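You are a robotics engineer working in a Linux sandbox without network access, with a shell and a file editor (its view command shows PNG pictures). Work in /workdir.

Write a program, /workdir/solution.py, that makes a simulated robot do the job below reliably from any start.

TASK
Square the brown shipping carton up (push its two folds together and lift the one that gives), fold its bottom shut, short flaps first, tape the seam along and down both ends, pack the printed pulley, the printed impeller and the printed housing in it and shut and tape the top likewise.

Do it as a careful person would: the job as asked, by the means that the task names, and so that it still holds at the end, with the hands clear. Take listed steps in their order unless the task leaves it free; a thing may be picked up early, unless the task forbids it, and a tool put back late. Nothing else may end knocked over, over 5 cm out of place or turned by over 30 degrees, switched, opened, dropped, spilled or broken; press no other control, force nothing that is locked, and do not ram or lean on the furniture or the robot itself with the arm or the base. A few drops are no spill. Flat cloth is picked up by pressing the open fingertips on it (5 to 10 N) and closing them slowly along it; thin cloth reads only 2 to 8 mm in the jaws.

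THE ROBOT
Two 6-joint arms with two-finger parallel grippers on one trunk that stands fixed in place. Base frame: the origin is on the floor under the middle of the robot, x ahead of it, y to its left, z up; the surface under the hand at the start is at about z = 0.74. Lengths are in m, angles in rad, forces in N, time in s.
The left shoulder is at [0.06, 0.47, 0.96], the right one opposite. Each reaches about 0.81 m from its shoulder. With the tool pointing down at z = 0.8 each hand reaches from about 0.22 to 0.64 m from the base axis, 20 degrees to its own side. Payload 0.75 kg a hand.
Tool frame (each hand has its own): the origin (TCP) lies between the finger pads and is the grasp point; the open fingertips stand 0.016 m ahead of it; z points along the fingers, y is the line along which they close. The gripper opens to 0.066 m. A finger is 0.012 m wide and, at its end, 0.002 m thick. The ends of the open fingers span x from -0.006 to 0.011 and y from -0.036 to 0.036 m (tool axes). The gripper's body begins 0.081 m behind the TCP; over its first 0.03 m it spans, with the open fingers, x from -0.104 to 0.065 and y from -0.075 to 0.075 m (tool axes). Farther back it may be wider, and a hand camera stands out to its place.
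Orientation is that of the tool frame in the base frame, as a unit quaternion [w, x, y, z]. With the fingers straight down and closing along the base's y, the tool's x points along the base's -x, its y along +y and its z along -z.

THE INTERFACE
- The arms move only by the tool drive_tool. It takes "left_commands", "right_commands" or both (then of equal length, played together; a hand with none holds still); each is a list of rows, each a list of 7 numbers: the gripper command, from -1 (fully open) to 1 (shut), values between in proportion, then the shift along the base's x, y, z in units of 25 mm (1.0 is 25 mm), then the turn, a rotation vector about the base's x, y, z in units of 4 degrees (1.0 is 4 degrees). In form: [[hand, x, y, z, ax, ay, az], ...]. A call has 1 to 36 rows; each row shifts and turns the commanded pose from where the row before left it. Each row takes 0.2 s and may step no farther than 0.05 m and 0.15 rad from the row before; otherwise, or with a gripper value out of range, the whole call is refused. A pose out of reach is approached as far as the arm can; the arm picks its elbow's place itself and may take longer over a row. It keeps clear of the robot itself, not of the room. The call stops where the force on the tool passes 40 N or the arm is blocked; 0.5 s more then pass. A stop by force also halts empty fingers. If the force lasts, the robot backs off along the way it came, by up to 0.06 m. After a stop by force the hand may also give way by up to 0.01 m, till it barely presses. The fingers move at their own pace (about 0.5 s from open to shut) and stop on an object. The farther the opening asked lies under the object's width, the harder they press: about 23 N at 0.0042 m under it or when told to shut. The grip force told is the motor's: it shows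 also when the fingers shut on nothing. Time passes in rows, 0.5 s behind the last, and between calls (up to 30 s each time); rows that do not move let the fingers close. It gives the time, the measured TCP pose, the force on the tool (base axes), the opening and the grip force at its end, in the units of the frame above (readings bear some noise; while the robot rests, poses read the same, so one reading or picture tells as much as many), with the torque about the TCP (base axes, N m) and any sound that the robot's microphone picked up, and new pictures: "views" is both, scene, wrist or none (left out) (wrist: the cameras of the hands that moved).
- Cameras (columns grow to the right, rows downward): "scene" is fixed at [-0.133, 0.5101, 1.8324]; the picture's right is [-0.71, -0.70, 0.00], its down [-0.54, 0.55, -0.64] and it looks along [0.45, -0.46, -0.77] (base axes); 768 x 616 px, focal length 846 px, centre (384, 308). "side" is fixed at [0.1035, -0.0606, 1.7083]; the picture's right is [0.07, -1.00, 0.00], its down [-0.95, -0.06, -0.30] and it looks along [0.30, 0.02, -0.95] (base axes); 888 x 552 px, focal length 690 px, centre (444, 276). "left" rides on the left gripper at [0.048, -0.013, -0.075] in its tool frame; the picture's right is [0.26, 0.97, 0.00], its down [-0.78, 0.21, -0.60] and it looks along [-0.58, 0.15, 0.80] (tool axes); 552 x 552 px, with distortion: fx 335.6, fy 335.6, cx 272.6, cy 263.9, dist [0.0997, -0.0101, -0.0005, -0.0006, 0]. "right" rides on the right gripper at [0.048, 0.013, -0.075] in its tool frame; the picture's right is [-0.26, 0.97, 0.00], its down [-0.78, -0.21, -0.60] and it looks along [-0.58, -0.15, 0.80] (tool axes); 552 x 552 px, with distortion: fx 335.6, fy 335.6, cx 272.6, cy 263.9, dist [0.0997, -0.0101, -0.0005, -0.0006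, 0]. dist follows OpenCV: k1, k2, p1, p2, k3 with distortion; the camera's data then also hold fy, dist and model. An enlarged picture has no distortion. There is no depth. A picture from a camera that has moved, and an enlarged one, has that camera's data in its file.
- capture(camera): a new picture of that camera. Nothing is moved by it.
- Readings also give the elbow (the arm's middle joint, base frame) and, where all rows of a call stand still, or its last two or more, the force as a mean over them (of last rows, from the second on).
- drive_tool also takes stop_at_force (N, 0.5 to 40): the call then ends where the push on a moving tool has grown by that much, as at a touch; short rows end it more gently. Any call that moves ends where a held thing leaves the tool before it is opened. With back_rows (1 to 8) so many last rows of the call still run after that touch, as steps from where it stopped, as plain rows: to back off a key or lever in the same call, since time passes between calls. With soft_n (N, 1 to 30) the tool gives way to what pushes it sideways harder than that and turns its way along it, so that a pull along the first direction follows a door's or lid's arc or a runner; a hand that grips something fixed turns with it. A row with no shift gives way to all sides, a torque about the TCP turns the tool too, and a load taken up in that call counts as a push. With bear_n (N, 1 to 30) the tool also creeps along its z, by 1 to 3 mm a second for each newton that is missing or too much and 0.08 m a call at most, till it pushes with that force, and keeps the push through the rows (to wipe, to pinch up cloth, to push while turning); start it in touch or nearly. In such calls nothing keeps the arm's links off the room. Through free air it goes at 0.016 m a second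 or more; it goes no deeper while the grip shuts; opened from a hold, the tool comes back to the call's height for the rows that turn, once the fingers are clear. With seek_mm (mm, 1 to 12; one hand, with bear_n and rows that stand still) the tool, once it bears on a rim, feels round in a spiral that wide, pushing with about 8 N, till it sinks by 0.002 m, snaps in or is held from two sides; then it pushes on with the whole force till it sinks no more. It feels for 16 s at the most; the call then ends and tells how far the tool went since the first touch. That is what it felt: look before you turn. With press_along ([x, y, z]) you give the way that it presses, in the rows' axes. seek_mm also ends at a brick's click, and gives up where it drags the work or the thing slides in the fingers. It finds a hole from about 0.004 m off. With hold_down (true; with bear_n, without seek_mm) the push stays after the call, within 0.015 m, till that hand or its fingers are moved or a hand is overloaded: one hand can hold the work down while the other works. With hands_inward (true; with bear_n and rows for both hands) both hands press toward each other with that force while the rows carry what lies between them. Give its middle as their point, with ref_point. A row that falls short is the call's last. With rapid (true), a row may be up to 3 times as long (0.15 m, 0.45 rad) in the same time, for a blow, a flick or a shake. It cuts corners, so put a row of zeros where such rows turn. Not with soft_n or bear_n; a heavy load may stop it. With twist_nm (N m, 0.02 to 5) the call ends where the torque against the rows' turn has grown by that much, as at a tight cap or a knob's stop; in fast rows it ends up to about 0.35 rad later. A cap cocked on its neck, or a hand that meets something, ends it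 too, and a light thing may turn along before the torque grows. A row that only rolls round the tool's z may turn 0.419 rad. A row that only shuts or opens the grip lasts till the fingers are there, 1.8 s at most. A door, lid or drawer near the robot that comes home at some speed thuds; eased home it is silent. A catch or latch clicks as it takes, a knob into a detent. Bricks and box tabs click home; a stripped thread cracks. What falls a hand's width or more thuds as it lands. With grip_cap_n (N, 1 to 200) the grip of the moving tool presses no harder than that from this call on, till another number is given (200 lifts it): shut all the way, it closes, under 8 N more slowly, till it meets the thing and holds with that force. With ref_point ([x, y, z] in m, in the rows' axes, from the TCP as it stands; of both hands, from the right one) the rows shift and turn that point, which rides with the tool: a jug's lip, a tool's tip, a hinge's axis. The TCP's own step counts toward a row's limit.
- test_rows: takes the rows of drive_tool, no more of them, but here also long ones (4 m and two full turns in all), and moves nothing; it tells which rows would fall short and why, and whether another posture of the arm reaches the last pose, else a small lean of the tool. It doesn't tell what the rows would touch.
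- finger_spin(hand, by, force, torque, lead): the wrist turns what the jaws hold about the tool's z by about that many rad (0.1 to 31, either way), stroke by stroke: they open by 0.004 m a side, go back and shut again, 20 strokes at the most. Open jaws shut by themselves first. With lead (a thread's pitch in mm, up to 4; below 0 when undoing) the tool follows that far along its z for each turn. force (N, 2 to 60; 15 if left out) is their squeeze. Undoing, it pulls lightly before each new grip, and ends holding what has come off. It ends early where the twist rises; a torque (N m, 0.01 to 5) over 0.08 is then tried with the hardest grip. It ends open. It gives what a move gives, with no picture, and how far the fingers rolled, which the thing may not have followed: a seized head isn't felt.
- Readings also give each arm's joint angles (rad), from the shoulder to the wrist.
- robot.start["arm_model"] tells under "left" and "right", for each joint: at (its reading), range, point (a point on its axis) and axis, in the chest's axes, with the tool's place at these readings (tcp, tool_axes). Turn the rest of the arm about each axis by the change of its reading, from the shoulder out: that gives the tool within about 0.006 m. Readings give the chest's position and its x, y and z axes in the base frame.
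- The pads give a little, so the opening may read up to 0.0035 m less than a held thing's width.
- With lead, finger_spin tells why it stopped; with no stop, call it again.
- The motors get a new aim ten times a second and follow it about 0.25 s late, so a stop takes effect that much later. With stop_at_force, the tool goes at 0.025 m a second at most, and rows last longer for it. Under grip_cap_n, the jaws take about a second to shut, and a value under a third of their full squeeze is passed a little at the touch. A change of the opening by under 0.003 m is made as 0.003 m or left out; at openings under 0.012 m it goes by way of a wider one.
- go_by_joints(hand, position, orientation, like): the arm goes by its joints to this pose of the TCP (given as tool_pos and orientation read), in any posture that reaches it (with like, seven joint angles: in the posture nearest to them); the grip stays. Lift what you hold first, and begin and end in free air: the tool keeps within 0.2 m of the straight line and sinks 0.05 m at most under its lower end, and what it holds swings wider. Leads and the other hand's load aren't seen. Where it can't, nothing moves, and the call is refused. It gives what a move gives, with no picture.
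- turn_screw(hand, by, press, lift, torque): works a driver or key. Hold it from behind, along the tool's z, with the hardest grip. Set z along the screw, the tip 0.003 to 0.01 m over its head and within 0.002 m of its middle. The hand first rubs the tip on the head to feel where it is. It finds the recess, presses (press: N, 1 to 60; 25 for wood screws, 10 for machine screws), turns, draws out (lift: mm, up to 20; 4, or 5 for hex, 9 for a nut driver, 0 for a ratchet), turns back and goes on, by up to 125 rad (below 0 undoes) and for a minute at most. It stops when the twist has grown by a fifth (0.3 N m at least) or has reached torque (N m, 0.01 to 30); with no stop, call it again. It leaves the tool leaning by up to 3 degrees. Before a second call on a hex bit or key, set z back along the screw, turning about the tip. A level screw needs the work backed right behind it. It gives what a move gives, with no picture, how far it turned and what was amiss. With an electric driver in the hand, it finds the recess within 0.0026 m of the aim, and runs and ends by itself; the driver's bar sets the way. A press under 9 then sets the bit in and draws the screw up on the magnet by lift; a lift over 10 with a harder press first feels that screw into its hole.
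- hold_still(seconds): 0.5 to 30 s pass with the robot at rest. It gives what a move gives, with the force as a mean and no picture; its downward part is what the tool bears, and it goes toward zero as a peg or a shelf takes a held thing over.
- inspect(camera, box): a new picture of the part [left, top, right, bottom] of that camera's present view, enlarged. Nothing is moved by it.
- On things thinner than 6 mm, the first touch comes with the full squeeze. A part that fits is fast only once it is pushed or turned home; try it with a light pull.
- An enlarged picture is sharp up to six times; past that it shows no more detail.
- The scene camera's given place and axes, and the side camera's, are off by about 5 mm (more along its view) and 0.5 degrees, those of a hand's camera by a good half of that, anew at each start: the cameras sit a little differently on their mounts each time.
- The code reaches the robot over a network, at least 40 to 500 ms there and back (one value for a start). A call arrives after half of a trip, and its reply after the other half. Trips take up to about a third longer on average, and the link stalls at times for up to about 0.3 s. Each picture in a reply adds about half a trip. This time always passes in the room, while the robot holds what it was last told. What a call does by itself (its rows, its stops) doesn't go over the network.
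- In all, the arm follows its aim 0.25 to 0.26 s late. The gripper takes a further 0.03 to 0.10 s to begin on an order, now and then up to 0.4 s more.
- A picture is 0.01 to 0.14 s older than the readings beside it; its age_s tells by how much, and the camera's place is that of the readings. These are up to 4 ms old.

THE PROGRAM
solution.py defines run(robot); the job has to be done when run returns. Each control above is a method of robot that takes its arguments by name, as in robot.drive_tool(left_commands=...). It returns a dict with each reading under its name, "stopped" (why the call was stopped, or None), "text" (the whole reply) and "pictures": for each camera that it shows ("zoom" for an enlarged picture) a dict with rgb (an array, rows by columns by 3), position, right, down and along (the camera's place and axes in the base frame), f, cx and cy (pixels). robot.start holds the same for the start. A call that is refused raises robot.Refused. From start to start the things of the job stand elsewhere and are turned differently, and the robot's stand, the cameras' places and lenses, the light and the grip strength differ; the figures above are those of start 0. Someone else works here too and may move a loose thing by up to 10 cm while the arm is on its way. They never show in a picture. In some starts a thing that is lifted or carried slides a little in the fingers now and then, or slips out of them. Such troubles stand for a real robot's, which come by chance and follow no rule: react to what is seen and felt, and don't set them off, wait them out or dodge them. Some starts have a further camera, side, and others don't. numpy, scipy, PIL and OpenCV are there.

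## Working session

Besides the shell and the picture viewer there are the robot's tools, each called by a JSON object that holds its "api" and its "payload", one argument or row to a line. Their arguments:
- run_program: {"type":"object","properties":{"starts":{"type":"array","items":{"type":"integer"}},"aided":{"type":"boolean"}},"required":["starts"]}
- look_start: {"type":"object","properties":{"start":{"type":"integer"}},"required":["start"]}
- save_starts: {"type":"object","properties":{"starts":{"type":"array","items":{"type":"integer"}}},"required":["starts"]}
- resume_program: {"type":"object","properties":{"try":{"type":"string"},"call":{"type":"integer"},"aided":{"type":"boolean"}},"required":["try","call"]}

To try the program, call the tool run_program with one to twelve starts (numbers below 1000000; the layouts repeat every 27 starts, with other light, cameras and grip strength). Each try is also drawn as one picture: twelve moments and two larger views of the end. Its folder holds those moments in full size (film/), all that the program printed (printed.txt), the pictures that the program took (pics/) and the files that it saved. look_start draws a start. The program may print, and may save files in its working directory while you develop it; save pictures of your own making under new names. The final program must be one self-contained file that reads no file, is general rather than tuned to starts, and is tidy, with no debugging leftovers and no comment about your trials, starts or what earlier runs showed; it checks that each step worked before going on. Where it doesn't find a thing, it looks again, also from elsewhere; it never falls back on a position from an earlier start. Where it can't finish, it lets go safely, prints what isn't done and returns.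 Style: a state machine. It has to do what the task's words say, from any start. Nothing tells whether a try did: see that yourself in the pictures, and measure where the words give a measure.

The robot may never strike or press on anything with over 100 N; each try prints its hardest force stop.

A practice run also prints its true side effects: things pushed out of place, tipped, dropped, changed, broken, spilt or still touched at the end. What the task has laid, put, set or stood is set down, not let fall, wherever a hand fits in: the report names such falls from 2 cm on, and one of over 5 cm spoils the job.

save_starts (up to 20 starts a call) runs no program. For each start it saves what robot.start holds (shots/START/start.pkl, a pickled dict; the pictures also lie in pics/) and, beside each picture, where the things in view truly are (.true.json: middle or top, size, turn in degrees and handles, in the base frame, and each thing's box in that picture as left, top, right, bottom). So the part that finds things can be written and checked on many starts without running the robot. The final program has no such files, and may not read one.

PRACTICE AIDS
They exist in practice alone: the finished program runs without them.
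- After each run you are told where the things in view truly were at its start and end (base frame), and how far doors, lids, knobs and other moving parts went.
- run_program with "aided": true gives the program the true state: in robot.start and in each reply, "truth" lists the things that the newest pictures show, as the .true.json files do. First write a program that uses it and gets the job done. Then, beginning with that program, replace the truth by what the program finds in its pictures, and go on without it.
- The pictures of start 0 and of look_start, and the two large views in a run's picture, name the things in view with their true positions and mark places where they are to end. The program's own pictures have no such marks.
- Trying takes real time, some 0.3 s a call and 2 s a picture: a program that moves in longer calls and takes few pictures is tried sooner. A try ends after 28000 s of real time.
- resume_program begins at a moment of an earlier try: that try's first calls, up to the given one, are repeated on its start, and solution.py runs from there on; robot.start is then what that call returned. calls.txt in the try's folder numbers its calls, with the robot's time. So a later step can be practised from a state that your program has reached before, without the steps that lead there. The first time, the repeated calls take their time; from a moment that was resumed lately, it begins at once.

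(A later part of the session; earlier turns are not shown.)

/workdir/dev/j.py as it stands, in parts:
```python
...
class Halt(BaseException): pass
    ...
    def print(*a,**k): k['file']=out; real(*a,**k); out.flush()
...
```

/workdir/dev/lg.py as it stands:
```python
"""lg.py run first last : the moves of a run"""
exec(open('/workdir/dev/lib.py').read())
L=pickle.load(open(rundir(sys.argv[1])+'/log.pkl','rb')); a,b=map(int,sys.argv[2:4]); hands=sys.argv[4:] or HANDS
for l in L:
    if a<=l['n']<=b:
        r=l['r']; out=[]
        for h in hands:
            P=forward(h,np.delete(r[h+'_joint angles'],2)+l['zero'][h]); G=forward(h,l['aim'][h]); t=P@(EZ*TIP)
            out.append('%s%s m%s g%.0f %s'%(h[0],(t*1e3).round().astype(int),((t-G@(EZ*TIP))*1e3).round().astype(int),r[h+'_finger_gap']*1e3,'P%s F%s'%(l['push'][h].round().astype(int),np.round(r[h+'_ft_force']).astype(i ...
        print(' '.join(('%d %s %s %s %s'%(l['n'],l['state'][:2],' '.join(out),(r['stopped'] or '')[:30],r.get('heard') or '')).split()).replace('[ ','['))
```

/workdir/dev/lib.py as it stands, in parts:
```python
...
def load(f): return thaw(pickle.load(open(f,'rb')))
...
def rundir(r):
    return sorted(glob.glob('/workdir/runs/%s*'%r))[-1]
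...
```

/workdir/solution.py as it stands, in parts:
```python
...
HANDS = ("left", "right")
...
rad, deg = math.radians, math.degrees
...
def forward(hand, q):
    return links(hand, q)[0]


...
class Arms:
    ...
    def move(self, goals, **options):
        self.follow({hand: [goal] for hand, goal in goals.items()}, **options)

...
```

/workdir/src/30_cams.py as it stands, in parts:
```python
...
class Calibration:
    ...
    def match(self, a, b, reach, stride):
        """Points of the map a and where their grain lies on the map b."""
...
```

{"api": "run_program", "payload": {
  "starts": [114,117,121,125,130,132],
  "aided": true
}}

```text
start 114: the program ran to its end; ended at 504 s after 342 calls; force stops 0; side effects: none; picture: runs/064_start114/film.png
truly, at the start (base frame, m): brown shipping carton middle [0.341, -0.196, 0.742], turned -88.0 degrees; printed pulley middle [0.315, 0.016, 0.755], turned -24.0 degrees; brown shipping carton inside top [0.296, -0.198, 0.818], turned -88.0 degrees; printed impeller middle [0.503, 0.063, 0.754], turned 159.0 degrees; printed housing middle [0.609, -0.134, 0.757], turned -112.0 degrees; brown shipping carton back wall middle [0.345, -0.346, 0.751], turned to 178.0 degrees (shut 90.0, open 0.0); brown shipping carton back top flap middle [0.434, -0.343, 0.751], turned to 0.0 degrees (shut 90.0, open 0.0); brown shipping carton back bottom flap middle [0.256, -0.349, 0.751], turned to 0.0 degrees (shut 90.0, open 0.0); brown shipping carton front top flap middle [0.429, -0.194, 0.742], turned to 0.0 degrees (shut 90.0, open 0.0); brown shipping carton left wall middle [0.339, -0.161, 0.748], turned to 2.0 degrees (shut 90.0, open 0.0); brown shipping carton left top flap middle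 [0.424, -0.159, 0.748], turned to 0.0 degrees (shut 90.0, open 0.0); brown shipping carton front bottom flap middle [0.252, -0.199, 0.742], turned to 0.0 degrees (shut 90.0, open 0.0); brown shipping carton left bottom flap middle [0.255, -0.164, 0.748], turned to 0.0 degrees (shut 90.0, open 0.0); blue tape gun middle [0.577, -0.667, 0.769], turned 8.0 degrees
truly, at the end (base frame, m): brown shipping carton middle [0.339, 0.037, 0.866], turned 180.0 degrees; printed pulley middle [0.432, 0.342, 0.755], turned 5.0 degrees; brown shipping carton inside top [0.339, -0.04, 0.911], turned 180.0 degrees; printed impeller middle [0.34, 0.346, 0.754], turned 115.0 degrees; printed housing middle [0.284, 0.423, 0.757], turned -75.0 degrees; brown shipping carton back bottom flap middle [0.332, -0.086, 0.94], turned to 53.3 degrees (shut 90.0, open 0.0); brown shipping carton front bottom flap middle [0.339, 0.006, 0.94], turned to 53.3 degrees (shut 90.0, open 0.0); brown shipping carton right bottom flap middle [0.262, -0.041, 0.914], turned to 89.1 degrees (shut 90.0, open 0.0); brown shipping carton left bottom flap middle [0.409, -0.039, 0.913], turned to 90.8 degrees (shut 90.0, open 0.0); brown shipping carton right wall middle [0.223, -0.039, 0.866], turned to 87.4 degrees (shut 90.0, open 0.0); brown shipping carton back wall middle [0.332, -0.117, 0.866], turned to 92.6 degrees (shut 90.0, open 0.0); brown shipping carton left wall middle [0.447, -0.041, 0.866], turned to 87.4 degrees (shut 90.0, open 0.0); brown shipping carton right top flap middle [0.223, -0.039, 0.782], turned to 0.0 degrees (shut 90.0, open 0.0); brown shipping carton back top flap middle [0.332, -0.116, 0.778], turned to 0.8 degrees (shut 90.0, open 0.0); brown shipping carton front top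 flap middle [0.339, 0.036, 0.778], turned to 0.9 degrees (shut 90.0, open 0.0); brown shipping carton left top flap middle [0.447, -0.041, 0.782], turned to 0.0 degrees (shut 90.0, open 0.0)
truly, parts that move: brown shipping carton back wall turns from 90 (shut) to 0 (open) degrees: 178 at the start, 45 to 178 on the way, 92.6 at the end; brown shipping carton back top flap turns from 90 (shut) to 0 (open) degrees: 0 at the start, -1.7 to 1.9 on the way, 0.8 at the end; brown shipping carton back bottom flap turns from 90 (shut) to 0 (open) degrees: 0 at the start, -0.3 to 90.3 on the way, 53.3 at the end; brown shipping carton front top flap turns from 90 (shut) to 0 (open) degrees: 0 at the start, -0.4 to 2 on the way, 0.9 at the end; brown shipping carton left wall turns from 90 (shut) to 0 (open) degrees: 2 at the start, 2 to 135 on the way, 87.4 at the end; brown shipping carton left top flap turns from 90 (shut) to 0 (open) degrees: 0 at the start, 0 to 0 on the way, 0 at the end; brown shipping carton front bottom flap turns from 90 (shut) to 0 (open) degrees: 0 at the start, 0 to 90.4 on the way, 53.3 at the end; brown shipping carton left bottom flap turns from 90 (shut) to 0 (open) degrees: 0 at the start, 0 to 172 on the way, 90.8 at the end
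END choose #342 t=504 troubles 4

start 117: the program ran to its end; ended at 963 s after 630 calls; force stops 0; side effects: none; picture: runs/064_start117/film.png
truly, at the start (base frame, m): brown shipping carton middle [0.351, -0.098, 0.742], turned -66.0 degrees; printed pulley middle [0.345, 0.164, 0.755], turned 134.0 degrees; brown shipping carton inside top [0.31, -0.117, 0.818], turned -66.0 degrees; printed impeller middle [0.436, 0.129, 0.754], turned -96.0 degrees; printed housing middle [0.55, 0.179, 0.757], turned 20.0 degrees; brown shipping carton left bottom flap middle [0.259, -0.101, 0.748], turned to 0.0 degrees (shut 90.0, open 0.0); brown shipping carton front bottom flap middle [0.27, -0.135, 0.742], turned to 0.0 degrees (shut 90.0, open 0.0); brown shipping carton left wall middle [0.336, -0.066, 0.748], turned to 2.0 degrees (shut 90.0, open 0.0); brown shipping carton back bottom flap middle [0.331, -0.271, 0.751], turned to 0.0 degrees (shut 90.0, open 0.0); brown shipping carton back wall middle [0.412, -0.235, 0.751], turned to 178.0 degrees (shut 90.0, open 0.0); brown shipping carton left top flap middle [0.414, -0.031, 0.748], turned to 0.0 degrees (shut 90.0, open 0.0); brown shipping carton front top flap middle [0.432, -0.062, 0.742], turned to 0.0 degrees (shut 90.0, open 0.0); brown shipping carton back top flap middle [0.493, -0.199, 0.751], turned to 0.0 degrees (shut 90.0, open 0.0); red scrap tray middle [0.49, 0.38, 0.754], turned -90.0 degrees; blue tape gun middle [0.413, -0.465, 0.769], turned 25.0 degrees
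truly, at the end (base frame, m): brown shipping carton middle [0.379, 0.031, 0.793], turned 0.0 degrees; extruder cover middle [0.44, 0.63, 0.831], turned -90.0 degrees; idler lever middle [0.422, 0.628, 0.811], turned -90.0 degrees; blue tape gun middle [0.422, -0.463, 0.769], turned 24.0 degrees; red scrap tray middle [0.49, 0.38, 0.754], turned -90.0 degrees
truly, parts that move: brown shipping carton left bottom flap turns from 90 (shut) to 0 (open) degrees: 0 at the start, 0 to 172 on the way, 89.7 at the end; brown shipping carton front bottom flap turns from 90 (shut) to 0 (open) degrees: 0 at the start, 0 to 90.4 on the way, 90 at the end; brown shipping carton left wall turns from 90 (shut) to 0 (open) degrees: 2 at the start, 2 to 135 on the way, 87.4 at the end; brown shipping carton back bottom flap turns from 90 (shut) to 0 (open) degrees: 0 at the start, 0 to 90.3 on the way, 89.9 at the end; brown shipping carton back wall turns from 90 (shut) to 0 (open) degrees: 178 at the start, 45 to 178 on the way, 92.6 at the end; brown shipping carton left top flap turns from 90 (shut) to 0 (open) degrees: 0 at the start, 0 to 170 on the way, 90.7 at the end; brown shipping carton front top flap turns from 90 (shut) to 0 (open) degrees: 0 at the start, -89 to 90.4 on the way, 90.3 at the end; brown shipping carton back top flap turns from 90 (shut) to 0 (open) degrees: 0 at the start, -91.8 to 90.3 on the way, 90.1 at the end
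END finish #630 t=962 troubles 1

start 121: the program ran to its end; ended at 1052 s after 639 calls; force stops 1, the hardest at 47 N; side effects: none; picture: runs/064_start121/film.png
truly, at the start (base frame, m): brown shipping carton middle [0.391, -0.135, 0.742], turned -79.0 degrees; printed pulley middle [0.497, 0.096, 0.755], turned -47.0 degrees; brown shipping carton inside top [0.347, -0.144, 0.818], turned -79.0 degrees; printed impeller middle [0.487, 0.218, 0.754], turned 96.0 degrees; printed housing middle [0.353, 0.106, 0.757], turned 162.0 degrees; brown shipping carton left wall middle [0.384, -0.101, 0.748], turned to 2.0 degrees (shut 90.0, open 0.0); brown shipping carton back wall middle [0.42, -0.282, 0.751], turned to 178.0 degrees (shut 90.0, open 0.0); brown shipping carton front bottom flap middle [0.304, -0.152, 0.742], turned to 0.0 degrees (shut 90.0, open 0.0); brown shipping carton left bottom flap middle [0.301, -0.117, 0.748], turned to 0.0 degrees (shut 90.0, open 0.0); brown shipping carton back bottom flap middle [0.332, -0.299, 0.751], turned to 0.0 degrees (shut 90.0, open 0.0); brown shipping carton front top flap middle [0.478, -0.118, 0.742], turned to 0.0 degrees (shut 90.0, open 0.0); brown shipping carton left top flap middle [0.468, -0.085, 0.748], turned to 0.0 degrees (shut 90.0, open 0.0); brown shipping carton back top flap middle [0.507, -0.265, 0.751], turned to 0.0 degrees (shut 90.0, open 0.0); brown shipping carton right wall middle [0.426, -0.317, 0.744], turned to 2.0 degrees (shut 90.0, open 0.0); brown shipping carton right bottom flap middle [0.343, -0.333, 0.744], turned to -0.0 degrees (shut 90.0, open 0.0); brown shipping carton right top flap middle [0.51, -0.301, 0.744], turned to -0.0 degrees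 (shut 90.0, open 0.0)
truly, at the end (base frame, m): brown shipping carton middle [0.392, 0.038, 0.792], turned 1.0 degrees; blue tape gun middle [0.461, -0.454, 0.769], turned -10.0 degrees; red scrap tray middle [0.49, 0.38, 0.754], turned -90.0 degrees
truly, parts that move: brown shipping carton left wall turns from 90 (shut) to 0 (open) degrees: 2 at the start, 2 to 135 on the way, 87.8 at the end; brown shipping carton back wall turns from 90 (shut) to 0 (open) degrees: 178 at the start, 45 to 178 on the way, 92.2 at the end; brown shipping carton front bottom flap turns from 90 (shut) to 0 (open) degrees: 0 at the start, 0 to 90.3 on the way, 90 at the end; brown shipping carton left bottom flap turns from 90 (shut) to 0 (open) degrees: 0 at the start, 0 to 168.7 on the way, 89.8 at the end; brown shipping carton back bottom flap turns from 90 (shut) to 0 (open) degrees: 0 at the start, -1.1 to 90.4 on the way, 89.8 at the end; brown shipping carton front top flap turns from 90 (shut) to 0 (open) degrees: 0 at the start, -92.1 to 90.4 on the way, 90.3 at the end; brown shipping carton left top flap turns from 90 (shut) to 0 (open) degrees: 0 at the start, 0 to 168.7 on the way, 90 at the end; brown shipping carton back top flap turns from 90 (shut) to 0 (open) degrees: 0 at the start, -89.9 to 90.3 on the way, 90.1 at the end
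END finish #639 t=1052 troubles 1

start 125: the program ran to its end; ended at 956 s after 656 calls; force stops 1, the hardest at 47 N; side effects: none; picture: runs/064_start125/film.png
truly, at the start (base frame, m): printed pulley middle [0.459, 0.127, 0.755], turned 14.0 degrees; brown shipping carton inside top [0.454, -0.108, 0.818], turned -100.0 degrees; printed impeller middle [0.482, 0.286, 0.754], turned -114.0 degrees; printed housing middle [0.59, 0.142, 0.757], turned -130.0 degrees; brown shipping carton front bottom flap middle [0.41, -0.1, 0.742], turned to 0.0 degrees (shut 90.0, open 0.0); brown shipping carton left bottom flap middle [0.42, -0.066, 0.748], turned to 0.0 degrees (shut 90.0, open 0.0); brown shipping carton back bottom flap middle [0.385, -0.248, 0.751], turned to 0.0 degrees (shut 90.0, open 0.0); brown shipping carton right bottom flap middle [0.383, -0.283, 0.744], turned to -0.0 degrees (shut 90.0, open 0.0); brown shipping carton left wall middle [0.503, -0.081, 0.748], turned to 2.0 degrees (shut 90.0, open 0.0); brown shipping carton back wall middle [0.472, -0.263, 0.751], turned to 178.0 degrees (shut 90.0, open 0.0); brown shipping carton right wall middle [0.466, -0.298, 0.744], turned to 2.0 degrees (shut 90.0, open 0.0)
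truly, at the end (base frame, m): brown shipping carton middle [0.401, -0.117, 0.793], turned -178.0 degrees; blue tape gun middle [0.504, -0.45, 0.769], turned 11.0 degrees
truly, parts that move: brown shipping carton front bottom flap turns from 90 (shut) to 0 (open) degrees: 0 at the start, -0.1 to 90.4 on the way, 89.9 at the end; brown shipping carton left bottom flap turns from 90 (shut) to 0 (open) degrees: 0 at the start, 0 to 170.4 on the way, 89.7 at the end; brown shipping carton back bottom flap turns from 90 (shut) to 0 (open) degrees: 0 at the start, 0 to 90.4 on the way, 89.9 at the end; brown shipping carton right bottom flap turns from 90 (shut) to 0 (open) degrees: -0 at the start, -0 to 168 on the way, 89.7 at the end; brown shipping carton left wall turns from 90 (shut) to 0 (open) degrees: 2 at the start, 2 to 135 on the way, 87.4 at the end; brown shipping carton back wall turns from 90 (shut) to 0 (open) degrees: 178 at the start, 45 to 178 on the way, 92.6 at the end; brown shipping carton right wall turns from 90 (shut) to 0 (open) degrees: 2 at the start, 2 to 91.1 on the way, 87.4 at the end; brown shipping carton left top flap turns from 90 (shut) to 0 (open) degrees: 0 at the start, -0.7 to 168 on the way, 90 at the end
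END finish #656 t=956 troubles 1

start 130: the program ran to its end; ended at 219 s after 167 calls; force stops 0; side effects: none; picture: runs/064_start130/film.png
truly, at the start (base frame, m): brown shipping carton middle [0.295, -0.22, 0.742], turned -85.0 degrees; printed pulley middle [0.468, -0.025, 0.755], turned 100.0 degrees; brown shipping carton inside top [0.251, -0.223, 0.818], turned -85.0 degrees; printed impeller middle [0.294, 0.081, 0.754], turned 166.0 degrees; printed housing middle [0.522, -0.124, 0.757], turned 168.0 degrees; brown shipping carton back top flap middle [0.397, -0.362, 0.751], turned to 0.0 degrees (shut 90.0, open 0.0); brown shipping carton back wall middle [0.308, -0.369, 0.751], turned to 178.0 degrees (shut 90.0, open 0.0); blue tape gun middle [0.468, -0.561, 0.769], turned -4.0 degrees; brown shipping carton back bottom flap middle [0.22, -0.377, 0.751], turned to 0.0 degrees (shut 90.0, open 0.0); brown shipping carton front top flap middle [0.384, -0.212, 0.742], turned to 0.0 degrees (shut 90.0, open 0.0); brown shipping carton left top flap middle [0.377, -0.178, 0.748], turned to 0.0 degrees (shut 90.0, open 0.0); brown shipping carton left wall middle [0.292, -0.185, 0.748], turned to 2.0 degrees (shut 90.0, open 0.0); brown shipping carton left bottom flap middle [0.208, -0.192, 0.748], turned to 0.0 degrees (shut 90.0, open 0.0); brown shipping carton front bottom flap middle [0.207, -0.227, 0.742], turned to 0.0 degrees (shut 90.0, open 0.0); leaflet middle [0.752, -0.304, 0.873], turned -88.0 degrees; red scrap tray middle [0.49, 0.28, 0.754], turned -90.0 degrees
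truly, at the end (base frame, m): brown shipping carton middle [0.295, -0.22, 0.742], turned -85.0 degrees; printed pulley middle [0.266, 0.361, 0.755], turned 71.0 degrees; brown shipping carton inside top [0.251, -0.223, 0.818], turned -85.0 degrees; printed impeller middle [0.349, 0.337, 0.754], turned 165.0 degrees; printed housing middle [0.522, -0.124, 0.757], turned 168.0 degrees; brown shipping carton left top flap middle [0.377, -0.178, 0.748], turned to 0.0 degrees (shut 90.0, open 0.0); brown shipping carton front top flap middle [0.384, -0.212, 0.742], turned to 0.0 degrees (shut 90.0, open 0.0); brown shipping carton left wall middle [0.292, -0.185, 0.748], turned to 2.0 degrees (shut 90.0, open 0.0); leaflet middle [0.752, -0.304, 0.873], turned -88.0 degrees; thumb nut middle [0.424, 0.487, 0.834], turned -90.0 degrees; brown shipping carton back top flap middle [0.397, -0.362, 0.751], turned to 0.0 degrees (shut 90.0, open 0.0); extruder cover middle [0.44, 0.53, 0.831], turned -90.0 degrees; idler lever middle [0.422, 0.528, 0.811], turned -90.0 degrees; brown shipping carton left bottom flap middle [0.208, -0.192, 0.748], turned to 0.0 degrees (shut 90.0, open 0.0); brown shipping carton back wall middle [0.308, -0.369, 0.751], turned to 178.0 degrees (shut 90.0, open 0.0); brown shipping carton front bottom flap middle [0.207, -0.227, 0.742], turned to 0.0 degrees (shut 90.0, open 0.0)
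truly, parts that move: brown shipping carton back top flap turns from 90 (shut) to 0 (open) degrees: 0 at the start, 0 to 0 on the way, 0 at the end; brown shipping carton back wall turns from 90 (shut) to 0 (open) degrees: 178 at the start, 178 to 178 on the way, 178 at the end; brown shipping carton back bottom flap turns from 90 (shut) to 0 (open) degrees: 0 at the start, 0 to 0 on the way, 0 at the end; brown shipping carton front top flap turns from 90 (shut) to 0 (open) degrees: 0 at the start, 0 to 0 on the way, 0 at the end; brown shipping carton left top flap turns from 90 (shut) to 0 (open) degrees: 0 at the start, 0 to 0 on the way, 0 at the end; brown shipping carton left wall turns from 90 (shut) to 0 (open) degrees: 2 at the start, 2 to 2 on the way, 2 at the end; brown shipping carton left bottom flap turns from 90 (shut) to 0 (open) degrees: 0 at the start, 0 to 0 on the way, 0 at the end; brown shipping carton front bottom flap turns from 90 (shut) to 0 (open) degrees: 0 at the start, 0 to 0 on the way, 0 at the end
END choose #167 t=219 troubles 4

start 132: the program ran to its end; ended at 847 s after 585 calls; force stops 0; side effects: none; picture: runs/064_start132/film.png
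truly, at the start (base frame, m): brown shipping carton middle [0.418, -0.142, 0.742], turned -69.0 degrees; printed pulley middle [0.634, -0.069, 0.755], turned 80.0 degrees; brown shipping carton inside top [0.377, -0.158, 0.818], turned -69.0 degrees; printed impeller middle [0.485, 0.178, 0.754], turned -154.0 degrees; printed housing middle [0.352, 0.07, 0.757], turned 36.0 degrees; brown shipping carton back wall middle [0.472, -0.282, 0.751], turned to 178.0 degrees (shut 90.0, open 0.0); brown shipping carton back bottom flap middle [0.39, -0.314, 0.751], turned to 0.0 degrees (shut 90.0, open 0.0); brown shipping carton right wall middle [0.485, -0.315, 0.744], turned to 2.0 degrees (shut 90.0, open 0.0); brown shipping carton back top flap middle [0.555, -0.25, 0.751], turned to 0.0 degrees (shut 90.0, open 0.0); brown shipping carton right bottom flap middle [0.406, -0.345, 0.744], turned to -0.0 degrees (shut 90.0, open 0.0); brown shipping carton front bottom flap middle [0.336, -0.174, 0.742], turned to 0.0 degrees (shut 90.0, open 0.0); brown shipping carton left wall middle [0.406, -0.109, 0.748], turned to 2.0 degrees (shut 90.0, open 0.0); brown shipping carton left bottom flap middle [0.327, -0.14, 0.748], turned to 0.0 degrees (shut 90.0, open 0.0); brown shipping carton right top flap middle [0.564, -0.284, 0.744], turned to -0.0 degrees (shut 90.0, open 0.0); brown shipping carton front top flap middle [0.501, -0.11, 0.742], turned to 0.0 degrees (shut 90.0, open 0.0); brown shipping carton left top flap middle [0.485, -0.079, 0.748], turned to 0.0 degrees (shut 90.0, open 0.0)
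truly, at the end (base frame, m): brown shipping carton middle [0.4, 0.153, 0.792], turned 0.0 degrees; printed pulley middle [0.38, 0.043, 0.761], turned 172.0 degrees; brown shipping carton inside top [0.4, 0.076, 0.748], turned 0.0 degrees; printed impeller middle [0.4, 0.116, 0.758], turned -123.0 degrees; brown shipping carton front top flap middle [0.4, 0.18, 0.87], turned to -45.4 degrees (shut 90.0, open 0.0); brown shipping carton left top flap middle [0.292, 0.076, 0.877], turned to 0.0 degrees (shut 90.0, open 0.0); brown shipping carton right top flap middle [0.515, 0.076, 0.877], turned to 0.0 degrees (shut 90.0, open 0.0); brown shipping carton back top flap middle [0.407, -0.028, 0.869], turned to -46.6 degrees (shut 90.0, open 0.0); brown shipping carton left wall middle [0.292, 0.076, 0.792], turned to 87.5 degrees (shut 90.0, open 0.0); brown shipping carton front bottom flap middle [0.4, 0.115, 0.742], turned to 90.2 degrees (shut 90.0, open 0.0); brown shipping carton right wall middle [0.515, 0.076, 0.792], turned to 87.5 degrees (shut 90.0, open 0.0); brown shipping carton left bottom flap middle [0.33, 0.078, 0.746], turned to 89.9 degrees (shut 90.0, open 0.0); brown shipping carton back wall middle [0.407, -0.001, 0.792], turned to 92.5 degrees (shut 90.0, open 0.0); brown shipping carton right bottom flap middle [0.477, 0.075, 0.746], turned to 89.9 degrees (shut 90.0, open 0.0); brown shipping carton back bottom flap middle [0.407, 0.038, 0.742], turned to 90.0 degrees (shut 90.0, open 0.0); thumb nut middle [0.524, 0.487, 0.834], turned -90.0 degrees
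truly, parts that move: brown shipping carton back wall turns from 90 (shut) to 0 (open) degrees: 178 at the start, 45 to 178 on the way, 92.5 at the end; brown shipping carton back bottom flap turns from 90 (shut) to 0 (open) degrees: 0 at the start, 0 to 90.3 on the way, 90 at the end; brown shipping carton right wall turns from 90 (shut) to 0 (open) degrees: 2 at the start, 2 to 90.3 on the way, 87.5 at the end; brown shipping carton back top flap turns from 90 (shut) to 0 (open) degrees: 0 at the start, -93.7 to 1.7 on the way, -46.6 at the end; brown shipping carton right bottom flap turns from 90 (shut) to 0 (open) degrees: -0 at the start, -0 to 170.3 on the way, 89.9 at the end; brown shipping carton front bottom flap turns from 90 (shut) to 0 (open) degrees: 0 at the start, 0 to 90.4 on the way, 90.2 at the end; brown shipping carton left wall turns from 90 (shut) to 0 (open) degrees: 2 at the start, 2 to 135 on the way, 87.5 at the end; brown shipping carton left bottom flap turns from 90 (shut) to 0 (open) degrees: 0 at the start, 0 to 170.1 on the way, 89.9 at the end
END pack #585 t=846 troubles 1
```

```bash
cd /workdir; cat > dev/s.sh <<'E'
#!/bin/bash
# s.sh run : one-line state sequence plus troubles and misseen things
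for d in /workdir/runs/$1*; do echo "== $(basename $d)"; python3 - $d/log.txt <<'P'
import sys,re
out=[]
for l in open(sys.argv[1]):
    l=re.sub(r'\s+',' ',l.replace('array','')).strip().replace(', ',',')
    if l.startswith('>'): a=l[1:].split(); out.append(a[0].replace('tape_','')+a[1])
    elif re.match(r'(find|fit|flat|follow|pulley|impeller|housing|gun|hold) #',l):
        if 'MISSEEN' in l and not re.search(r'err \[ ?-?\d+\. ?-?\d+\.\]',l) or re.search(r'err .*\d\d\.',l) and 'MISSEEN' in l or ' None ' in l.split('|')[0] and 'true None' not in l: out.append('\n  !'+l[:130]+'\n')
    elif l.startswith(('tape_','cut')) and ':' not in l: pass
    else: out.append('\n  *'+l[:110]+'\n')
print(' '.join(out).replace('\n \n','\n'))
P
done
E
chmod +x dev/s.sh; dev/s.sh 064
```

```text
== 064_start114
calibrate#0 survey#11 
  !impeller #31 [514. 58.] err [11. -5.] False ('MISSEEN',[0.503,0.063,0.754])
  !housing #31 [ 619. -143.] err [10. -9.] -1 ('MISSEEN',[0.609,-0.134,0.757])
 clear#36 
  *clear: the fingers came down on something
 clear#100 
  *clear: the fingers came down on something
 clear#125 clear#149 lay#172 square_up#186 roll#218 fold_short#237 turn#254 fold_long#268 take_gun#288 
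  *take_gun: the tape gun is out of reach
 fold_long#307 take_gun#328 
  *take_gun: the tape gun is out of reach
  *HALT
  *END #342 t=504 cpu=40 mem=473

== 064_start117
calibrate#0 survey#11 clear#36 
  *clear: the fingers came down on something
 clear#98 lay#123 square_up#138 roll#169 fold_short#188 turn#204 fold_long#218 take_gun#239 far_wall#260 seam#271 near_wall#297 cut#313 return_gun#324 roll#339 spread#358 pack#375 pack#407 pack#434 turn#463 fold_short#477 turn#495 fold_long#509 take_gun#531 far_wall#551 seam#562 near_wall#587 cut#603 return_gun#614 finish#629 
  *The carton is packed and taped shut.
  *END #630 t=962 cpu=86 mem=469

== 064_start121
calibrate#0 survey#11 clear#36 lay#101 square_up#116 roll#146 fold_short#165 turn#183 fold_long#197 take_gun#218 far_wall#238 seam#249 near_wall#273 cut#289 return_gun#299 roll#314 spread#333 pack#347 pack#374 pack#404 turn#434 fold_short#448 turn#466 fold_long#480 
  *fold_long: stopped in row 27 (right hand): the force on the tool passed its limit at 47 N (the readings are fr
 turn#504 fold_long#518 take_gun#540 far_wall#560 seam#571 near_wall#596 cut#612 return_gun#623 finish#638 
  *The carton is packed and taped shut.
  *END #639 t=1052 cpu=94 mem=471

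== 064_start125
calibrate#0 survey#11 clear#36 lay#95 lay#109 square_up#124 roll#155 fold_short#174 turn#191 fold_long#205 take_gun#227 far_wall#248 seam#259 near_wall#283 cut#299 return_gun#309 roll#324 spread#343 pack#360 pack#390 pack#421 turn#450 fold_short#464 turn#482 fold_long#496 
  *fold_long: stopped in row 27 (right hand): the force on the tool passed its limit at 47 N (the readings are fr
 turn#521 fold_long#535 take_gun#557 far_wall#577 seam#589 near_wall#613 cut#629 return_gun#640 finish#655 
  *The carton is packed and taped shut.
  *END #656 t=956 cpu=95 mem=471

== 064_start130
calibrate#0 survey#11 clear#36 
  *clear: the fingers came down on something
 clear#79 
  *clear: the fingers came down on something
 clear#104 
  *clear: the fingers came down on something
 clear#129 
  *clear: the fingers came down on something
  *HALT
  *END #167 t=219 cpu=12 mem=469

== 064_start132
calibrate#0 survey#11 clear#36 clear#98 lay#121 square_up#136 roll#167 
  !housing #186 None err None None ('MISSEEN',[0.433,0.365,0.757])
 fold_short#186 turn#204 
  !housing #218 None err None None ('MISSEEN',[0.433,0.365,0.757])
 fold_long#218 take_gun#240 far_wall#298 seam#335 near_wall#360 cut#376 return_gun#386 roll#401 
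  !housing #420 None err None None ('MISSEEN',[0.433,0.365,0.757])
 spread#420 
  !housing #435 None err None None ('MISSEEN',[0.433,0.365,0.757])
 pack#435 
  !housing #464 None err None None ('MISSEEN',[0.433,0.365,0.757])
 pack#464 
  !impeller #490 None err None None ('MISSEEN',[0.4,0.116,0.758])
  !impeller #494 None err None None ('MISSEEN',[0.4,0.116,0.758])
  *pack: the impeller is not seen in the carton
  !housing #509 None err None None ('MISSEEN',[0.433,0.365,0.757])
  !impeller #509 None err None None ('MISSEEN',[0.4,0.116,0.758])
 pack#509 
  !impeller #514 None err None None ('MISSEEN',[0.4,0.116,0.758])
  !impeller #519 None err None None ('MISSEEN',[0.4,0.116,0.758])
  !impeller #523 None err None None ('MISSEEN',[0.4,0.116,0.758])
  !impeller #542 [532. 485.] err [132. 369.] False ('MISSEEN',[0.4,0.116,0.758])
 pack#547 
  !impeller #552 None err None None ('MISSEEN',[0.4,0.116,0.758])
  !impeller #557 None err None None ('MISSEEN',[0.4,0.116,0.758])
  !impeller #561 None err None None ('MISSEEN',[0.4,0.116,0.758])
 pack#585 
  *HALT
  *END #585 t=846 cpu=67 mem=472
```

```bash
cd /workdir; for s in 114 117 121 125 132; do echo == $s; grep -E "^ +(tape_|cut|hold)" runs/064_start$s/log.txt | sed 's/  */ /g; s/tape_//; s/_wall//' | cut -c1-170; done
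```

```text
== 114
== 117
 hold #259 dip 42.4 [-54.2 -18.5 22. ]
 far -44(123,-7,-55 l8)r . .r -21(123,-6,-30 l12) .r .
 seam 98(93,1,8 l16)r .r . 59(58,-2,10 l8) . .r 0(-3,-11,10 l8)r .r .r -59(-64,-7,10 l7)r .r .r
 near -20(-129,13,-25 l56)r . . 2(-127,-1,-12 l55)
 near -16(-127,-4,-27 l55)r . .r -39(-128,-4,-55 l55)
 cut 48(-127,-3,-54 l47) . .S
 hold #550 dip 45.5 [-56.5 -18.5 21.5]
 far -44(123,-8,-55 l9)r . .r -21(125,-9,-28 l13) .r .
 seam 98(96,-7,7 l16)r . .r 59(55,-6,8 l7) .r .r 0(-3,-8,8 l7) .r .r -59(-63,-10,8 l7)r .r .
 near -20(-127,3,-30 l55)r . . 2(-126,-2,-7 l55)
 near -16(-127,-6,-31 l54)r . . -39(-128,-7,-54 l55)r
 cut 48(-128,-5,-55 l47) . .S
== 121
 hold #237 dip 41.7 [-59.5 -18.5 30.8]
 far -44(124,5,-60 l8) .r .r -21(122,2,-31 l10) .r .
 seam 98(97,8,8 l16)r . .r 59(58,6,9 l8)r .r .r 0(0,1,9 l8)r .r .r -59(-61,2,9 l7)r .r .r
 near -20(-128,29,-29 l55) . .r 2(-123,19,-3 l56)
 near -16(-127,19,-29 l56)r . . -39(-129,14,-53 l55)r
 cut 48(-128,17,-55 l47) .S
 hold #559 dip 40.5 [-63.6 -18.5 33.8]
 far -44(123,-4,-50 l8)r .r . -21(124,-7,-25 l12)r . .
 seam 98(95,0,7 l16) .r . 59(57,2,8 l7)r .r .r 0(1,0,8 l8)r .r . -59(-61,0,8 l7)r .r .r
 near -20(-129,27,-20 l57)r . . 2(-111,18,5 l57)r
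 near -16(-130,17,-22 l57)r .r . -39(-129,21,-47 l56)
 cut 48(-129,20,-50 l48)r . .S
== 125
 hold #247 dip 43.0 [-52. -18.5 24. ]
 far -44(124,0,-55 l7) .r .r -21(124,-1,-30 l11) .r .
 seam 98(99,3,8 l16)r .r . 59(59,2,9 l7) .r .r 0(1,-1,10 l7)r .r . -59(-59,-3,9 l7)r .r .
 near -20(-130,24,-26 l55)r . . 2(-124,17,-3 l56)r
 near -16(-129,13,-29 l55)r . . -39(-128,7,-54 l55)r
 cut 48(-129,9,-57 l47) .S
 hold #576 dip 38.0 [-56.5 -18.5 25.5]
 far -44(125,-4,-54 l7)rS
 far -36(125,-6,-45 l9) .r . -13(124,-4,-20 l12)r .
 seam 98(100,-4,7 l15)r . .r 59(59,1,9 l7)r .r . 0(0,-2,9 l7)r .r .r -59(-60,-2,9 l7) .r .
 near -20(-128,20,-31 l55)r .r . 2(-112,15,4 l57)r
 near -16(-128,18,-32 l55)r . . -39(-128,16,-53 l55)r
 cut 48(-128,16,-56 l47) . .S
== 132
 hold #297 dip 40.5 [-48.6 -18.5 28.5]
 far -44(124,9,-57 l8) . . -21(125,9,-29 l12) . .
 far -51(125,15,-65 l8) . . -28(123,16,-39 l10) . . -6(123,16,-17 l12) .
 far -51(123,-5,-66 l7) . .r -28(123,-5,-42 l10)r . . -6(123,0,-15 l13)r .
 seam 98(97,5,7 l16)r .r . 59(54,4,9 l7)r .r .r 0(-3,-1,9 l7)r .r .r -59(-63,-1,9 l6)r .r .r
 near -20(-130,27,-30 l55) . .r 2(-128,20,-13 l55)
 near -16(-128,20,-33 l55)r . .r -39(-129,18,-55 l54)
 cut 48(-128,21,-59 l47) .S
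```

```bash
cd /workdir; grep -E "housing|pulley|impeller|clear" runs/064_start130/log.txt | sed 's/array//g; s/  */ /g' | cut -c1-110| head -14; F=1 python dev/lg.py 064_start130 57 66 right; echo; python - <<'E'
exec(open('/workdir/dev/lib.py').read())
for s in (114,117,121,125,130,132):
    L=pickle.load(open(rundir('064_start%d'%s)+'/log.pkl','rb')); src=open(rundir('064_start%d'%s)+'/solution.py').read().split('\n'); o=[]
    for l in L:
        if any('arms.move({hand: grip}, step=0.012)' in src[k-1] for k in l['line'] if k<len(src)):
            r=l['r']; h=min(HANDS,key=lambda h:r[h+'_tool_pos'][2]); P=forward(h,np.delete(r[h+'_joint angles'],2)+l['zero'][h]); G=forward(h,l['aim'][h])
            o.append('%d%s(%d,%d)d%.0f z%.0f F%.0f'%(l['n'],h[0],*(G.p[:2]*100),deg(math.asin(-G.R[2,2])),(P.p-G.p)[2]*1e3,r[h+'_ft_force'][2]))
    print(s,*o)
E
```

```text
 pulley #31 [470. -26.] err [ 2. -1.] False 
 impeller #31 [295. 81.] err [1. 0.] False 
 housing #31 [ 524. -128.] err [ 2. -4.] -1 
>clear #36 t=79
 impeller #41 [294. 83.] err [0. 2.] False 
 impeller #54 [350. 339.] err [1. 2.] False 
 pulley #59 [469. -23.] err [1. 2.] False 
clear: the fingers came down on something
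>clear #79 t=123
 pulley #84 [469. -24.] err [1. 1.] False 
clear: the fingers came down on something
>clear #104 t=150
 pulley #109 [468. -22.] err [0. 3.] False 
clear: the fingers came down on something
60 cl r[259 -470 1072] m[-5 0 0] g66 P[0 0 0] F[2 1 0]
61 cl r[259 -470 1072] m[-5 0 0] g66 P[0 0 0] F[2 0 1]
62 cl r[259 -470 1072] m[-5 0 0] g66 P[0 0 0] F[2 0 1]
63 cl r[259 -470 1071] m[-6 0 -1] g66 P[0 0 0] F[1 0 1]
64 cl r[259 -470 1071] m[-6 0 -1] g66 P[0 0 0] F[0 2 0]
65 cl r[259 -470 1072] m[-5 0 0] g66 P[0 0 0] F[0 1 0]
66 cl r[259 -471 1072] m[-5 -1 0] g66 P[0 0 0] F[1 1 0]

114 46l(50,5)d70 z4 F3 66l(32,1)d90 z4 F3 85r(61,-14)d60 z10 F3 110r(61,-14)d60 z8 F4 134r(61,-14)d60 z2 F3 157l(39,10)d90 z0 F3
117 43l(54,18)d90 z-2 F4 63l(34,16)d90 z2 F4 83l(43,13)d90 z6 F3 108l(43,13)d90 z5 F4 385l(26,33)d70 z-2 F5 415l(31,44)d70 z-1 F5 442l(34,34)d70 z-1 F3
121 46l(48,21)d90 z4 F3 66l(35,10)d90 z3 F3 86l(49,9)d80 z6 F3 354l(25,36)d70 z-0 F3 383l(34,34)d70 z-1 F4 412l(36,43)d70 z-1 F4
125 46l(47,29)d90 z-1 F3 63l(58,14)d60 z-0 F3 80l(45,12)d90 z-2 F3 368l(33,43)d70 z-2 F3 399l(35,34)d70 z1 F4 428l(42,38)d70 z-1 F3
130 44l(29,8)d90 z-0 F4 64l(46,-2)d60 z13 F3 89l(46,-2)d50 z7 F4 114l(46,-2)d70 z6 F3 137l(47,-2)d50 z1 F5 157r(52,-12)d80 z8 F2
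132 46l(48,17)d90 z4 F3 63l(35,6)d90 z-2 F2 83r(63,-7)d50 z0 F4 106l(39,10)d90 z-0 F3 443l(35,42)d70 z-0 F5 474l(34,34)d70 z-1 F4
```

```bash
cd /workdir; python dev/lg.py 064_start121 481 490; python dev/lg.py 064_start125 497 506; python dev/lg.py 064_start121 519 528; grep -A3 "turn #466" runs/064_start121/log.txt | cut -c1-140;  grep -A3 "turn #482" runs/064_start125/log.txt | cut -c1-140; grep -A4 "fold_long #480" runs/064_start121/log.txt | cut -c1-140; grep -B1 "fold_long #5" runs/064_start1{17,21,25}/log.txt | cut -c1-170
```

```text
481 fo l[398 115 941] m[-1 1 -2] g66 r[405 -206 926] m[-1 0 -1] g66
484 fo l[399 114 862] m[0 0 0] g66 r[406 -205 845] m[0 1 -1] g66
485 fo l[398 55 832] m[-2 -1 0] g0 r[408 -179 840] m[2 0 -3] g66
486 fo l[400 55 832] m[0 -1 0] g0 r[405 -179 840] m[-1 0 -3] g66
487 fo l[401 55 832] m[1 -1 0] g0 r[405 -179 843] m[-1 0 1] g66
488 fo l[402 35 832] m[2 1 -1] g0 r[409 -170 854] m[3 -1 2] g66
489 fo l[408 38 832] m[8 4 -1] g0 r[412 -94 865] m[7 1 41] g66 P[0 0 -7] F[-3 -3 0] stopped in row 27 (right hand)
490 fo l[410 39 832] m[2 0 1] g0 r[413 -95 864] m[0 0 0] g66
497 fo l[406 112 941] m[-1 -1 -2] g66 r[411 -205 927] m[-2 2 0] g66
500 fo l[407 111 862] m[0 -2 0] g66 r[413 -206 850] m[0 1 3] g66
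501 fo l[408 52 832] m[1 -2 -1] g0 r[413 -179 843] m[1 1 0] g66
502 fo l[405 53 831] m[-2 -1 -2] g0 r[410 -179 842] m[-2 1 -1] g66
503 fo l[406 55 830] m[-2 1 -3] g0 r[411 -181 841] m[-1 0 -2] g66
504 fo l[408 54 832] m[0 0 0] g0 r[413 -181 842] m[0 -1 -1] g66
505 fo l[413 35 836] m[6 2 3] g0 r[418 -173 853] m[5 -1 1] g66
506 fo l[417 37 836] m[9 4 4] g0 r[417 -95 867] m[5 3 43] g66 P[0 0 -7] F[-1 -2 1] stopped in row 27 (right hand)
519 fo l[404 116 940] m[1 1 -3] g66 r[413 -178 1003] m[0 1 -2] g66
522 fo l[403 116 861] m[0 1 -1] g66 r[414 -178 923] m[1 1 -2] g66
523 fo l[406 55 832] m[1 -1 0] g0 r[415 -142 883] m[3 1 -1] g66
524 fo l[403 57 829] m[-1 1 -4] g0 r[411 -143 881] m[-1 0 -3] g66
525 fo l[404 57 830] m[0 1 -2] g0 r[412 -144 884] m[0 -1 0] g66
526 fo l[405 57 832] m[0 0 0] g0 r[412 -144 884] m[0 -1 0] g66
527 fo l[408 37 834] m[3 1 2] g0 r[415 -133 882] m[2 -2 2] g66
528 fo l[409 35 835] m[4 0 3] g0 r[413 -99 822] m[2 -4 -3] g66 P[0 0 -7] F[0 -1 12]
>turn #466 t=767
    find #480 TOP(388,-44) y-179 sq88 f[-32, 84, -44, 87] | true TOP(392,-42) y-179 sq88 f[-32, 88, -44, 87] d9 
>fold_long #480 t=797
fold_long: stopped in row 27 (right hand): the force on the tool passed its limit at 47 N (the readings are from after the stop); the comman
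>turn #482 t=696
    find #496 TOP(395,-45) y-360 sq88 f[-44, 88, -34, 88] | true TOP(396,-46) y-1 sq88 f[-45, 87, -32, 88] d6 
>fold_long #496 t=720
fold_long: stopped in row 27 (right hand): the force on the tool passed its limit at 47 N (the readings are from after the stop); the comman
>fold_long #480 t=797
fold_long: stopped in row 27 (right hand): the force on the tool passed its limit at 47 N (the readings are from after the stop); the comman
    find #504 TOP(394,-19) y-178 sq88 f[-34, 85, 17, 88] | true TOP(398,-16) y-177 sq88 f[-32, 88, 15, 87] d8 
>turn #504 t=840
    find #518 TOP(394,-43) y-179 sq88 f[-32, 86, 18, 88] | true TOP(398,-39) y-179 sq88 f[-31, 88, 15, 87] d7 
runs/064_start117/log.txt-    find #509 TOP(386,-45) y-180 sq88 f[-42, 89, -32, 92] | true TOP(387,-46) y179 sq88 f[-44, 89, -32, 91] d2 
runs/064_start117/log.txt:>fold_long #509 t=773
--
runs/064_start121/log.txt-    find #518 TOP(394,-43) y-179 sq88 f[-32, 86, 18, 88] | true TOP(398,-39) y-179 sq88 f[-31, 88, 15, 87] d7 
runs/064_start121/log.txt:>fold_long #518 t=864
--
runs/064_start125/log.txt-    find #535 TOP(391,-42) y-359 sq88 f[15, 86, -34, 84] | true TOP(393,-42) y-1 sq88 f[15, 88, -32, 88] d6 
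runs/064_start125/log.txt:>fold_long #535 t=784
```

```bash
cd /workdir; python - <<'E'
exec(open('/workdir/dev/lib.py').read())
for s,a,b,h in ((130,56,64,'left'),(114,82,85,'right'),(117,80,83,'left')):
    for l in pickle.load(open(rundir('064_start%d'%s)+'/log.pkl','rb')):
        if a<=l['n']<=b:
            r=l['r']; q=np.delete(r[h+'_joint angles'],2)+l['zero'][h]; P=forward(h,q); G=forward(h,l['aim'][h])
            print(s,l['n'],(G.p*1e3).round(),((P.p-G.p)*1e3).round(),np.degrees(q-l['aim'][h]).round(1),np.round(r[h+'_ft_force']),np.degrees(l['aim'][h]).round())
E
sed -n '/^def torques/q;p' src/20_arms.py >/dev/null; sed -n '/^def ease/,/^def /p;/^def above/,/^def /p;/^JOINT_RANGE/p' src/10_geo.py; cat src/60_ground.py
```

```text
130 56 [470. -26. 812.] [-2.  1. -5.] [ 0.   0.3  0.5  0.2 -0.5 -0.3] [-1.  0.  2.] [ 46.  53.  59.  20.  44. -41.]
130 60 [469. -23. 797.] [ 2.  1. -3.] [-0.3  0.5 -0.6  0.1  0.5 -0.2] [ 0. -2.  4.] [ 46.  53.  60.  21.  42. -42.]
130 61 [469. -23. 797.] [ 1.  4. -7.] [-0.3  0.6  0.2 -0.  -0.3 -0.2] [ 12. -11.  -5.] [ 46.  53.  60.  21.  42. -42.]
130 62 [469. -23. 797.] [-1. -2. -1.] [ 0.2  0.4 -0.6 -0.1  0.4 -0. ] [ 1. -0. -7.] [ 46.  53.  60.  21.  42. -42.]
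130 63 [469. -23. 797.] [-0. -2.  2.] [ 0.2 -0.1 -0.  -0.1 -0.2  0.5] [ 12. -12.  -6.] [ 46.  53.  60.  21.  42. -42.]
130 64 [469. -23. 762.] [ 0. -3. 13.] [ 0.2 -1.3  0.5  0.1 -0.3  0.4] [-6.  6.  3.] [ 46.  57.  60.  23.  38. -44.]
114 82 [ 615. -143.  797.] [-0. -2. -6.] [-0.2  0.6 -0.1  0.  -0.  -0.2] [6. 3. 0.] [ 25.  57.  54.  26.  49. -55.]
114 83 [ 615. -143.  797.] [-1. -2. -5.] [-0.2  0.5 -0.1  0.1  0.4 -0. ] [13.  6. -6.] [ 25.  57.  54.  26.  49. -55.]
114 84 [ 615. -143.  797.] [-0.  0.  0.] [ 0.1  0.  -0.1 -0.2  0.1  0.2] [16.  7. -5.] [ 25.  57.  54.  26.  49. -55.]
114 85 [ 615. -143.  762.] [ 3.  3. 10.] [ 0.2 -0.6 -0.9 -0.7  0.4  0.7] [-16.  -8.   3.] [ 25.  60.  53.  27.  46. -57.]
117 80 [437. 130. 797.] [-1.  1. -4.] [-0.   0.3  0.1  0.  -0.1 -0. ] [-2.  2. -3.] [42. 42. 77. -0. 61. -3.]
117 81 [437. 130. 797.] [ 0.  1. -1.] [-0.   0.2 -0.2 -0.2  0.3  0.4] [-1.  1. -6.] [42. 42. 77. -0. 61. -3.]
117 82 [437. 130. 797.] [ 1. -1.  1.] [-0.   0.  -0.2 -0.1 -0.1  0.4] [ 8. -8. -4.] [42. 42. 77. -0. 61. -3.]
117 83 [437. 130. 762.] [ 1. -1.  6.] [-0.  -1.2  1.  -0.1 -1.   0.4] [ 2. -1.  3.] [42. 46. 77.  0. 57. -3.]
JOINT_RANGE = np.array([[-3.05, 3.05], [-1.81, 1.22], [0.035, 3.10], [-3.05, 3.05], [-1.83, 2.19], [-3.05, 3.05]])
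def ease(hand, path):
    """How far, in rad, the arm stays from its limits, from full stretch and from a straight wrist along a path."""
    track = [inverse(hand, pose) for pose in path]
    if any(q is None for q in track) or np.abs(np.diff(track, axis=0)).max(initial=0) > 1.2:
        return -1.0
    q = np.array(track)
    return min((q - JOINT_RANGE[:, 0]).min(), (JOINT_RANGE[:, 1] - q).min(), q[:, 4].min() - 0.25, q[:, 2].min() / 2 - 0.25)


def above(hand, pose, height):
def above(hand, pose, height):
    """The pose raised by so much, or by as much of it as the arm reaches with ease."""
    return next((pose + EZ * h for h in np.linspace(height, 0, 9) if ease(hand, [pose + EZ * h]) > 0), pose)


def tip_at(point, R, corner=(0, 0, 0)):
# ------------------------------------------------------------------ ground

HAND_BODY = np.concatenate(hand_solids(0.066))
STAND_EDGE, STAND_TOP = 0.165, 0.85  # the robot's own platform
BARE = np.where(WORKTOP.xy[..., 0] < STAND_EDGE, STAND_TOP, TABLE)
GRIP_HEIGHT = 0.022  # of the grasp point over a part's underside


def solids_of(shape, pose):
    return [pose @ solid for solids in shape.values() for solid in solids]


def stamp(heights, solids):
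    """A height map with these solids standing on it."""
    heights = heights.copy()
    for solid in solids:
        mask = np.zeros(heights.shape, np.uint8)
        cv2.fillConvexPoly(mask, cv2.convexHull(np.stack(WORKTOP.index(solid)[::-1], -1).astype(np.int32)), 1)
        heights[mask > 0] = np.maximum(heights[mask > 0], solid[:, 2].max())
    return heights


def clearance(heights, points):
    """How far, up to 6 cm, the points stay from all that stands on a height map."""
    near = (heights > TABLE) & (np.linalg.norm(WORKTOP.xy - points[:, :2].mean(0), axis=-1) < 0.3)
    near &= heights > points[:, 2].min() - 0.06
    aside = cdist(points[:, :2], WORKTOP.xy[near])
    return float(np.hypot(aside, np.maximum(points[:, 2:] - heights[near], 0)).min(initial=0.06))


def bare_table(views, z=TABLE):
    """The places of the worktop's map that the views, laid over each other at that height, show as table."""
    green = sum(view.sample(view.mask("table"), WORKTOP.at(z)) > 0.9 for view in views)
    seen = green > 0.22 * sum(view.sample(np.ones_like(view.mask("table")), WORKTOP.at(z)) for view in views)
    return cv2.morphologyEx(seen.astype(np.uint8), cv2.MORPH_CLOSE, box_kernel(3)) > 0


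def table_edge(views):
    x, y = WORKTOP.xy[:, 0, 0], WORKTOP.xy[0, :, 1]
    return float(x[np.argmax(bare_table(views)[:, np.abs(y) < 0.55].mean(1) > 0.3)])


class Ground:
    """The heights of what stands on the table and is no part of the job, and the depth of the free room."""

    def __init__(self, views, edge, known):
        x, y = np.moveaxis(WORKTOP.xy, -1, 0)
        table = bare_table(views)
        job = cv2.dilate((stamp(np.zeros(x.shape), known) > 0).astype(np.uint8), box_kernel(9)) > 0
        end = y[0, np.argmax(table.mean(0) > 0.1)]
        taken = ~table & ~job & (x > edge + 0.02) & (y > end + 0.03)
        taken = cv2.morphologyEx(taken.astype(np.uint8), cv2.MORPH_OPEN, box_kernel(3)) > 0
        behind = np.maximum.accumulate(taken, axis=0)
        slope = behind * 0.03 + 1.5 * WORKTOP.cell * np.cumsum(behind, axis=0)
        self.heights = np.maximum(TABLE + np.where(bare_table(views, TABLE + 0.05), 0.04 * taken, slope), BARE)
        self.depth = float(x[taken & (y > -0.12) & (y < 0.12)].min(initial=0.72))


def grips(hand, part, any_line, dips, skew=0):
    """The poses in which a hand can take a part that stands so, or set it down so."""
    angles = range(0, 360, 15) if any_line else {skew, -skew, 180 + skew, 180 - skew}
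    poses = (Pose(part.p + EZ * GRIP_HEIGHT, leaning(part.R @ heading(rad(angle)), dip)) for dip in dips for angle in angles)
    return [pose for pose in poses if ease(hand, [pose + EZ * 0.09, pose]) > 0.03]


def roomiest(hand, poses, heights):
    """Of some poses the one with room for the hand, an easy posture and steep fingers; or None."""
    def worth(pose):
        room = min(clearance(heights, pose @ HAND_BODY), 0.02)
        return 100 * room + 2 * min(ease(hand, [pose]), 0.2) - pose.R[2, 2] - 0.05 * abs(inverse(hand, pose)[5])

    return max(poses, key=worth, default=None)
```

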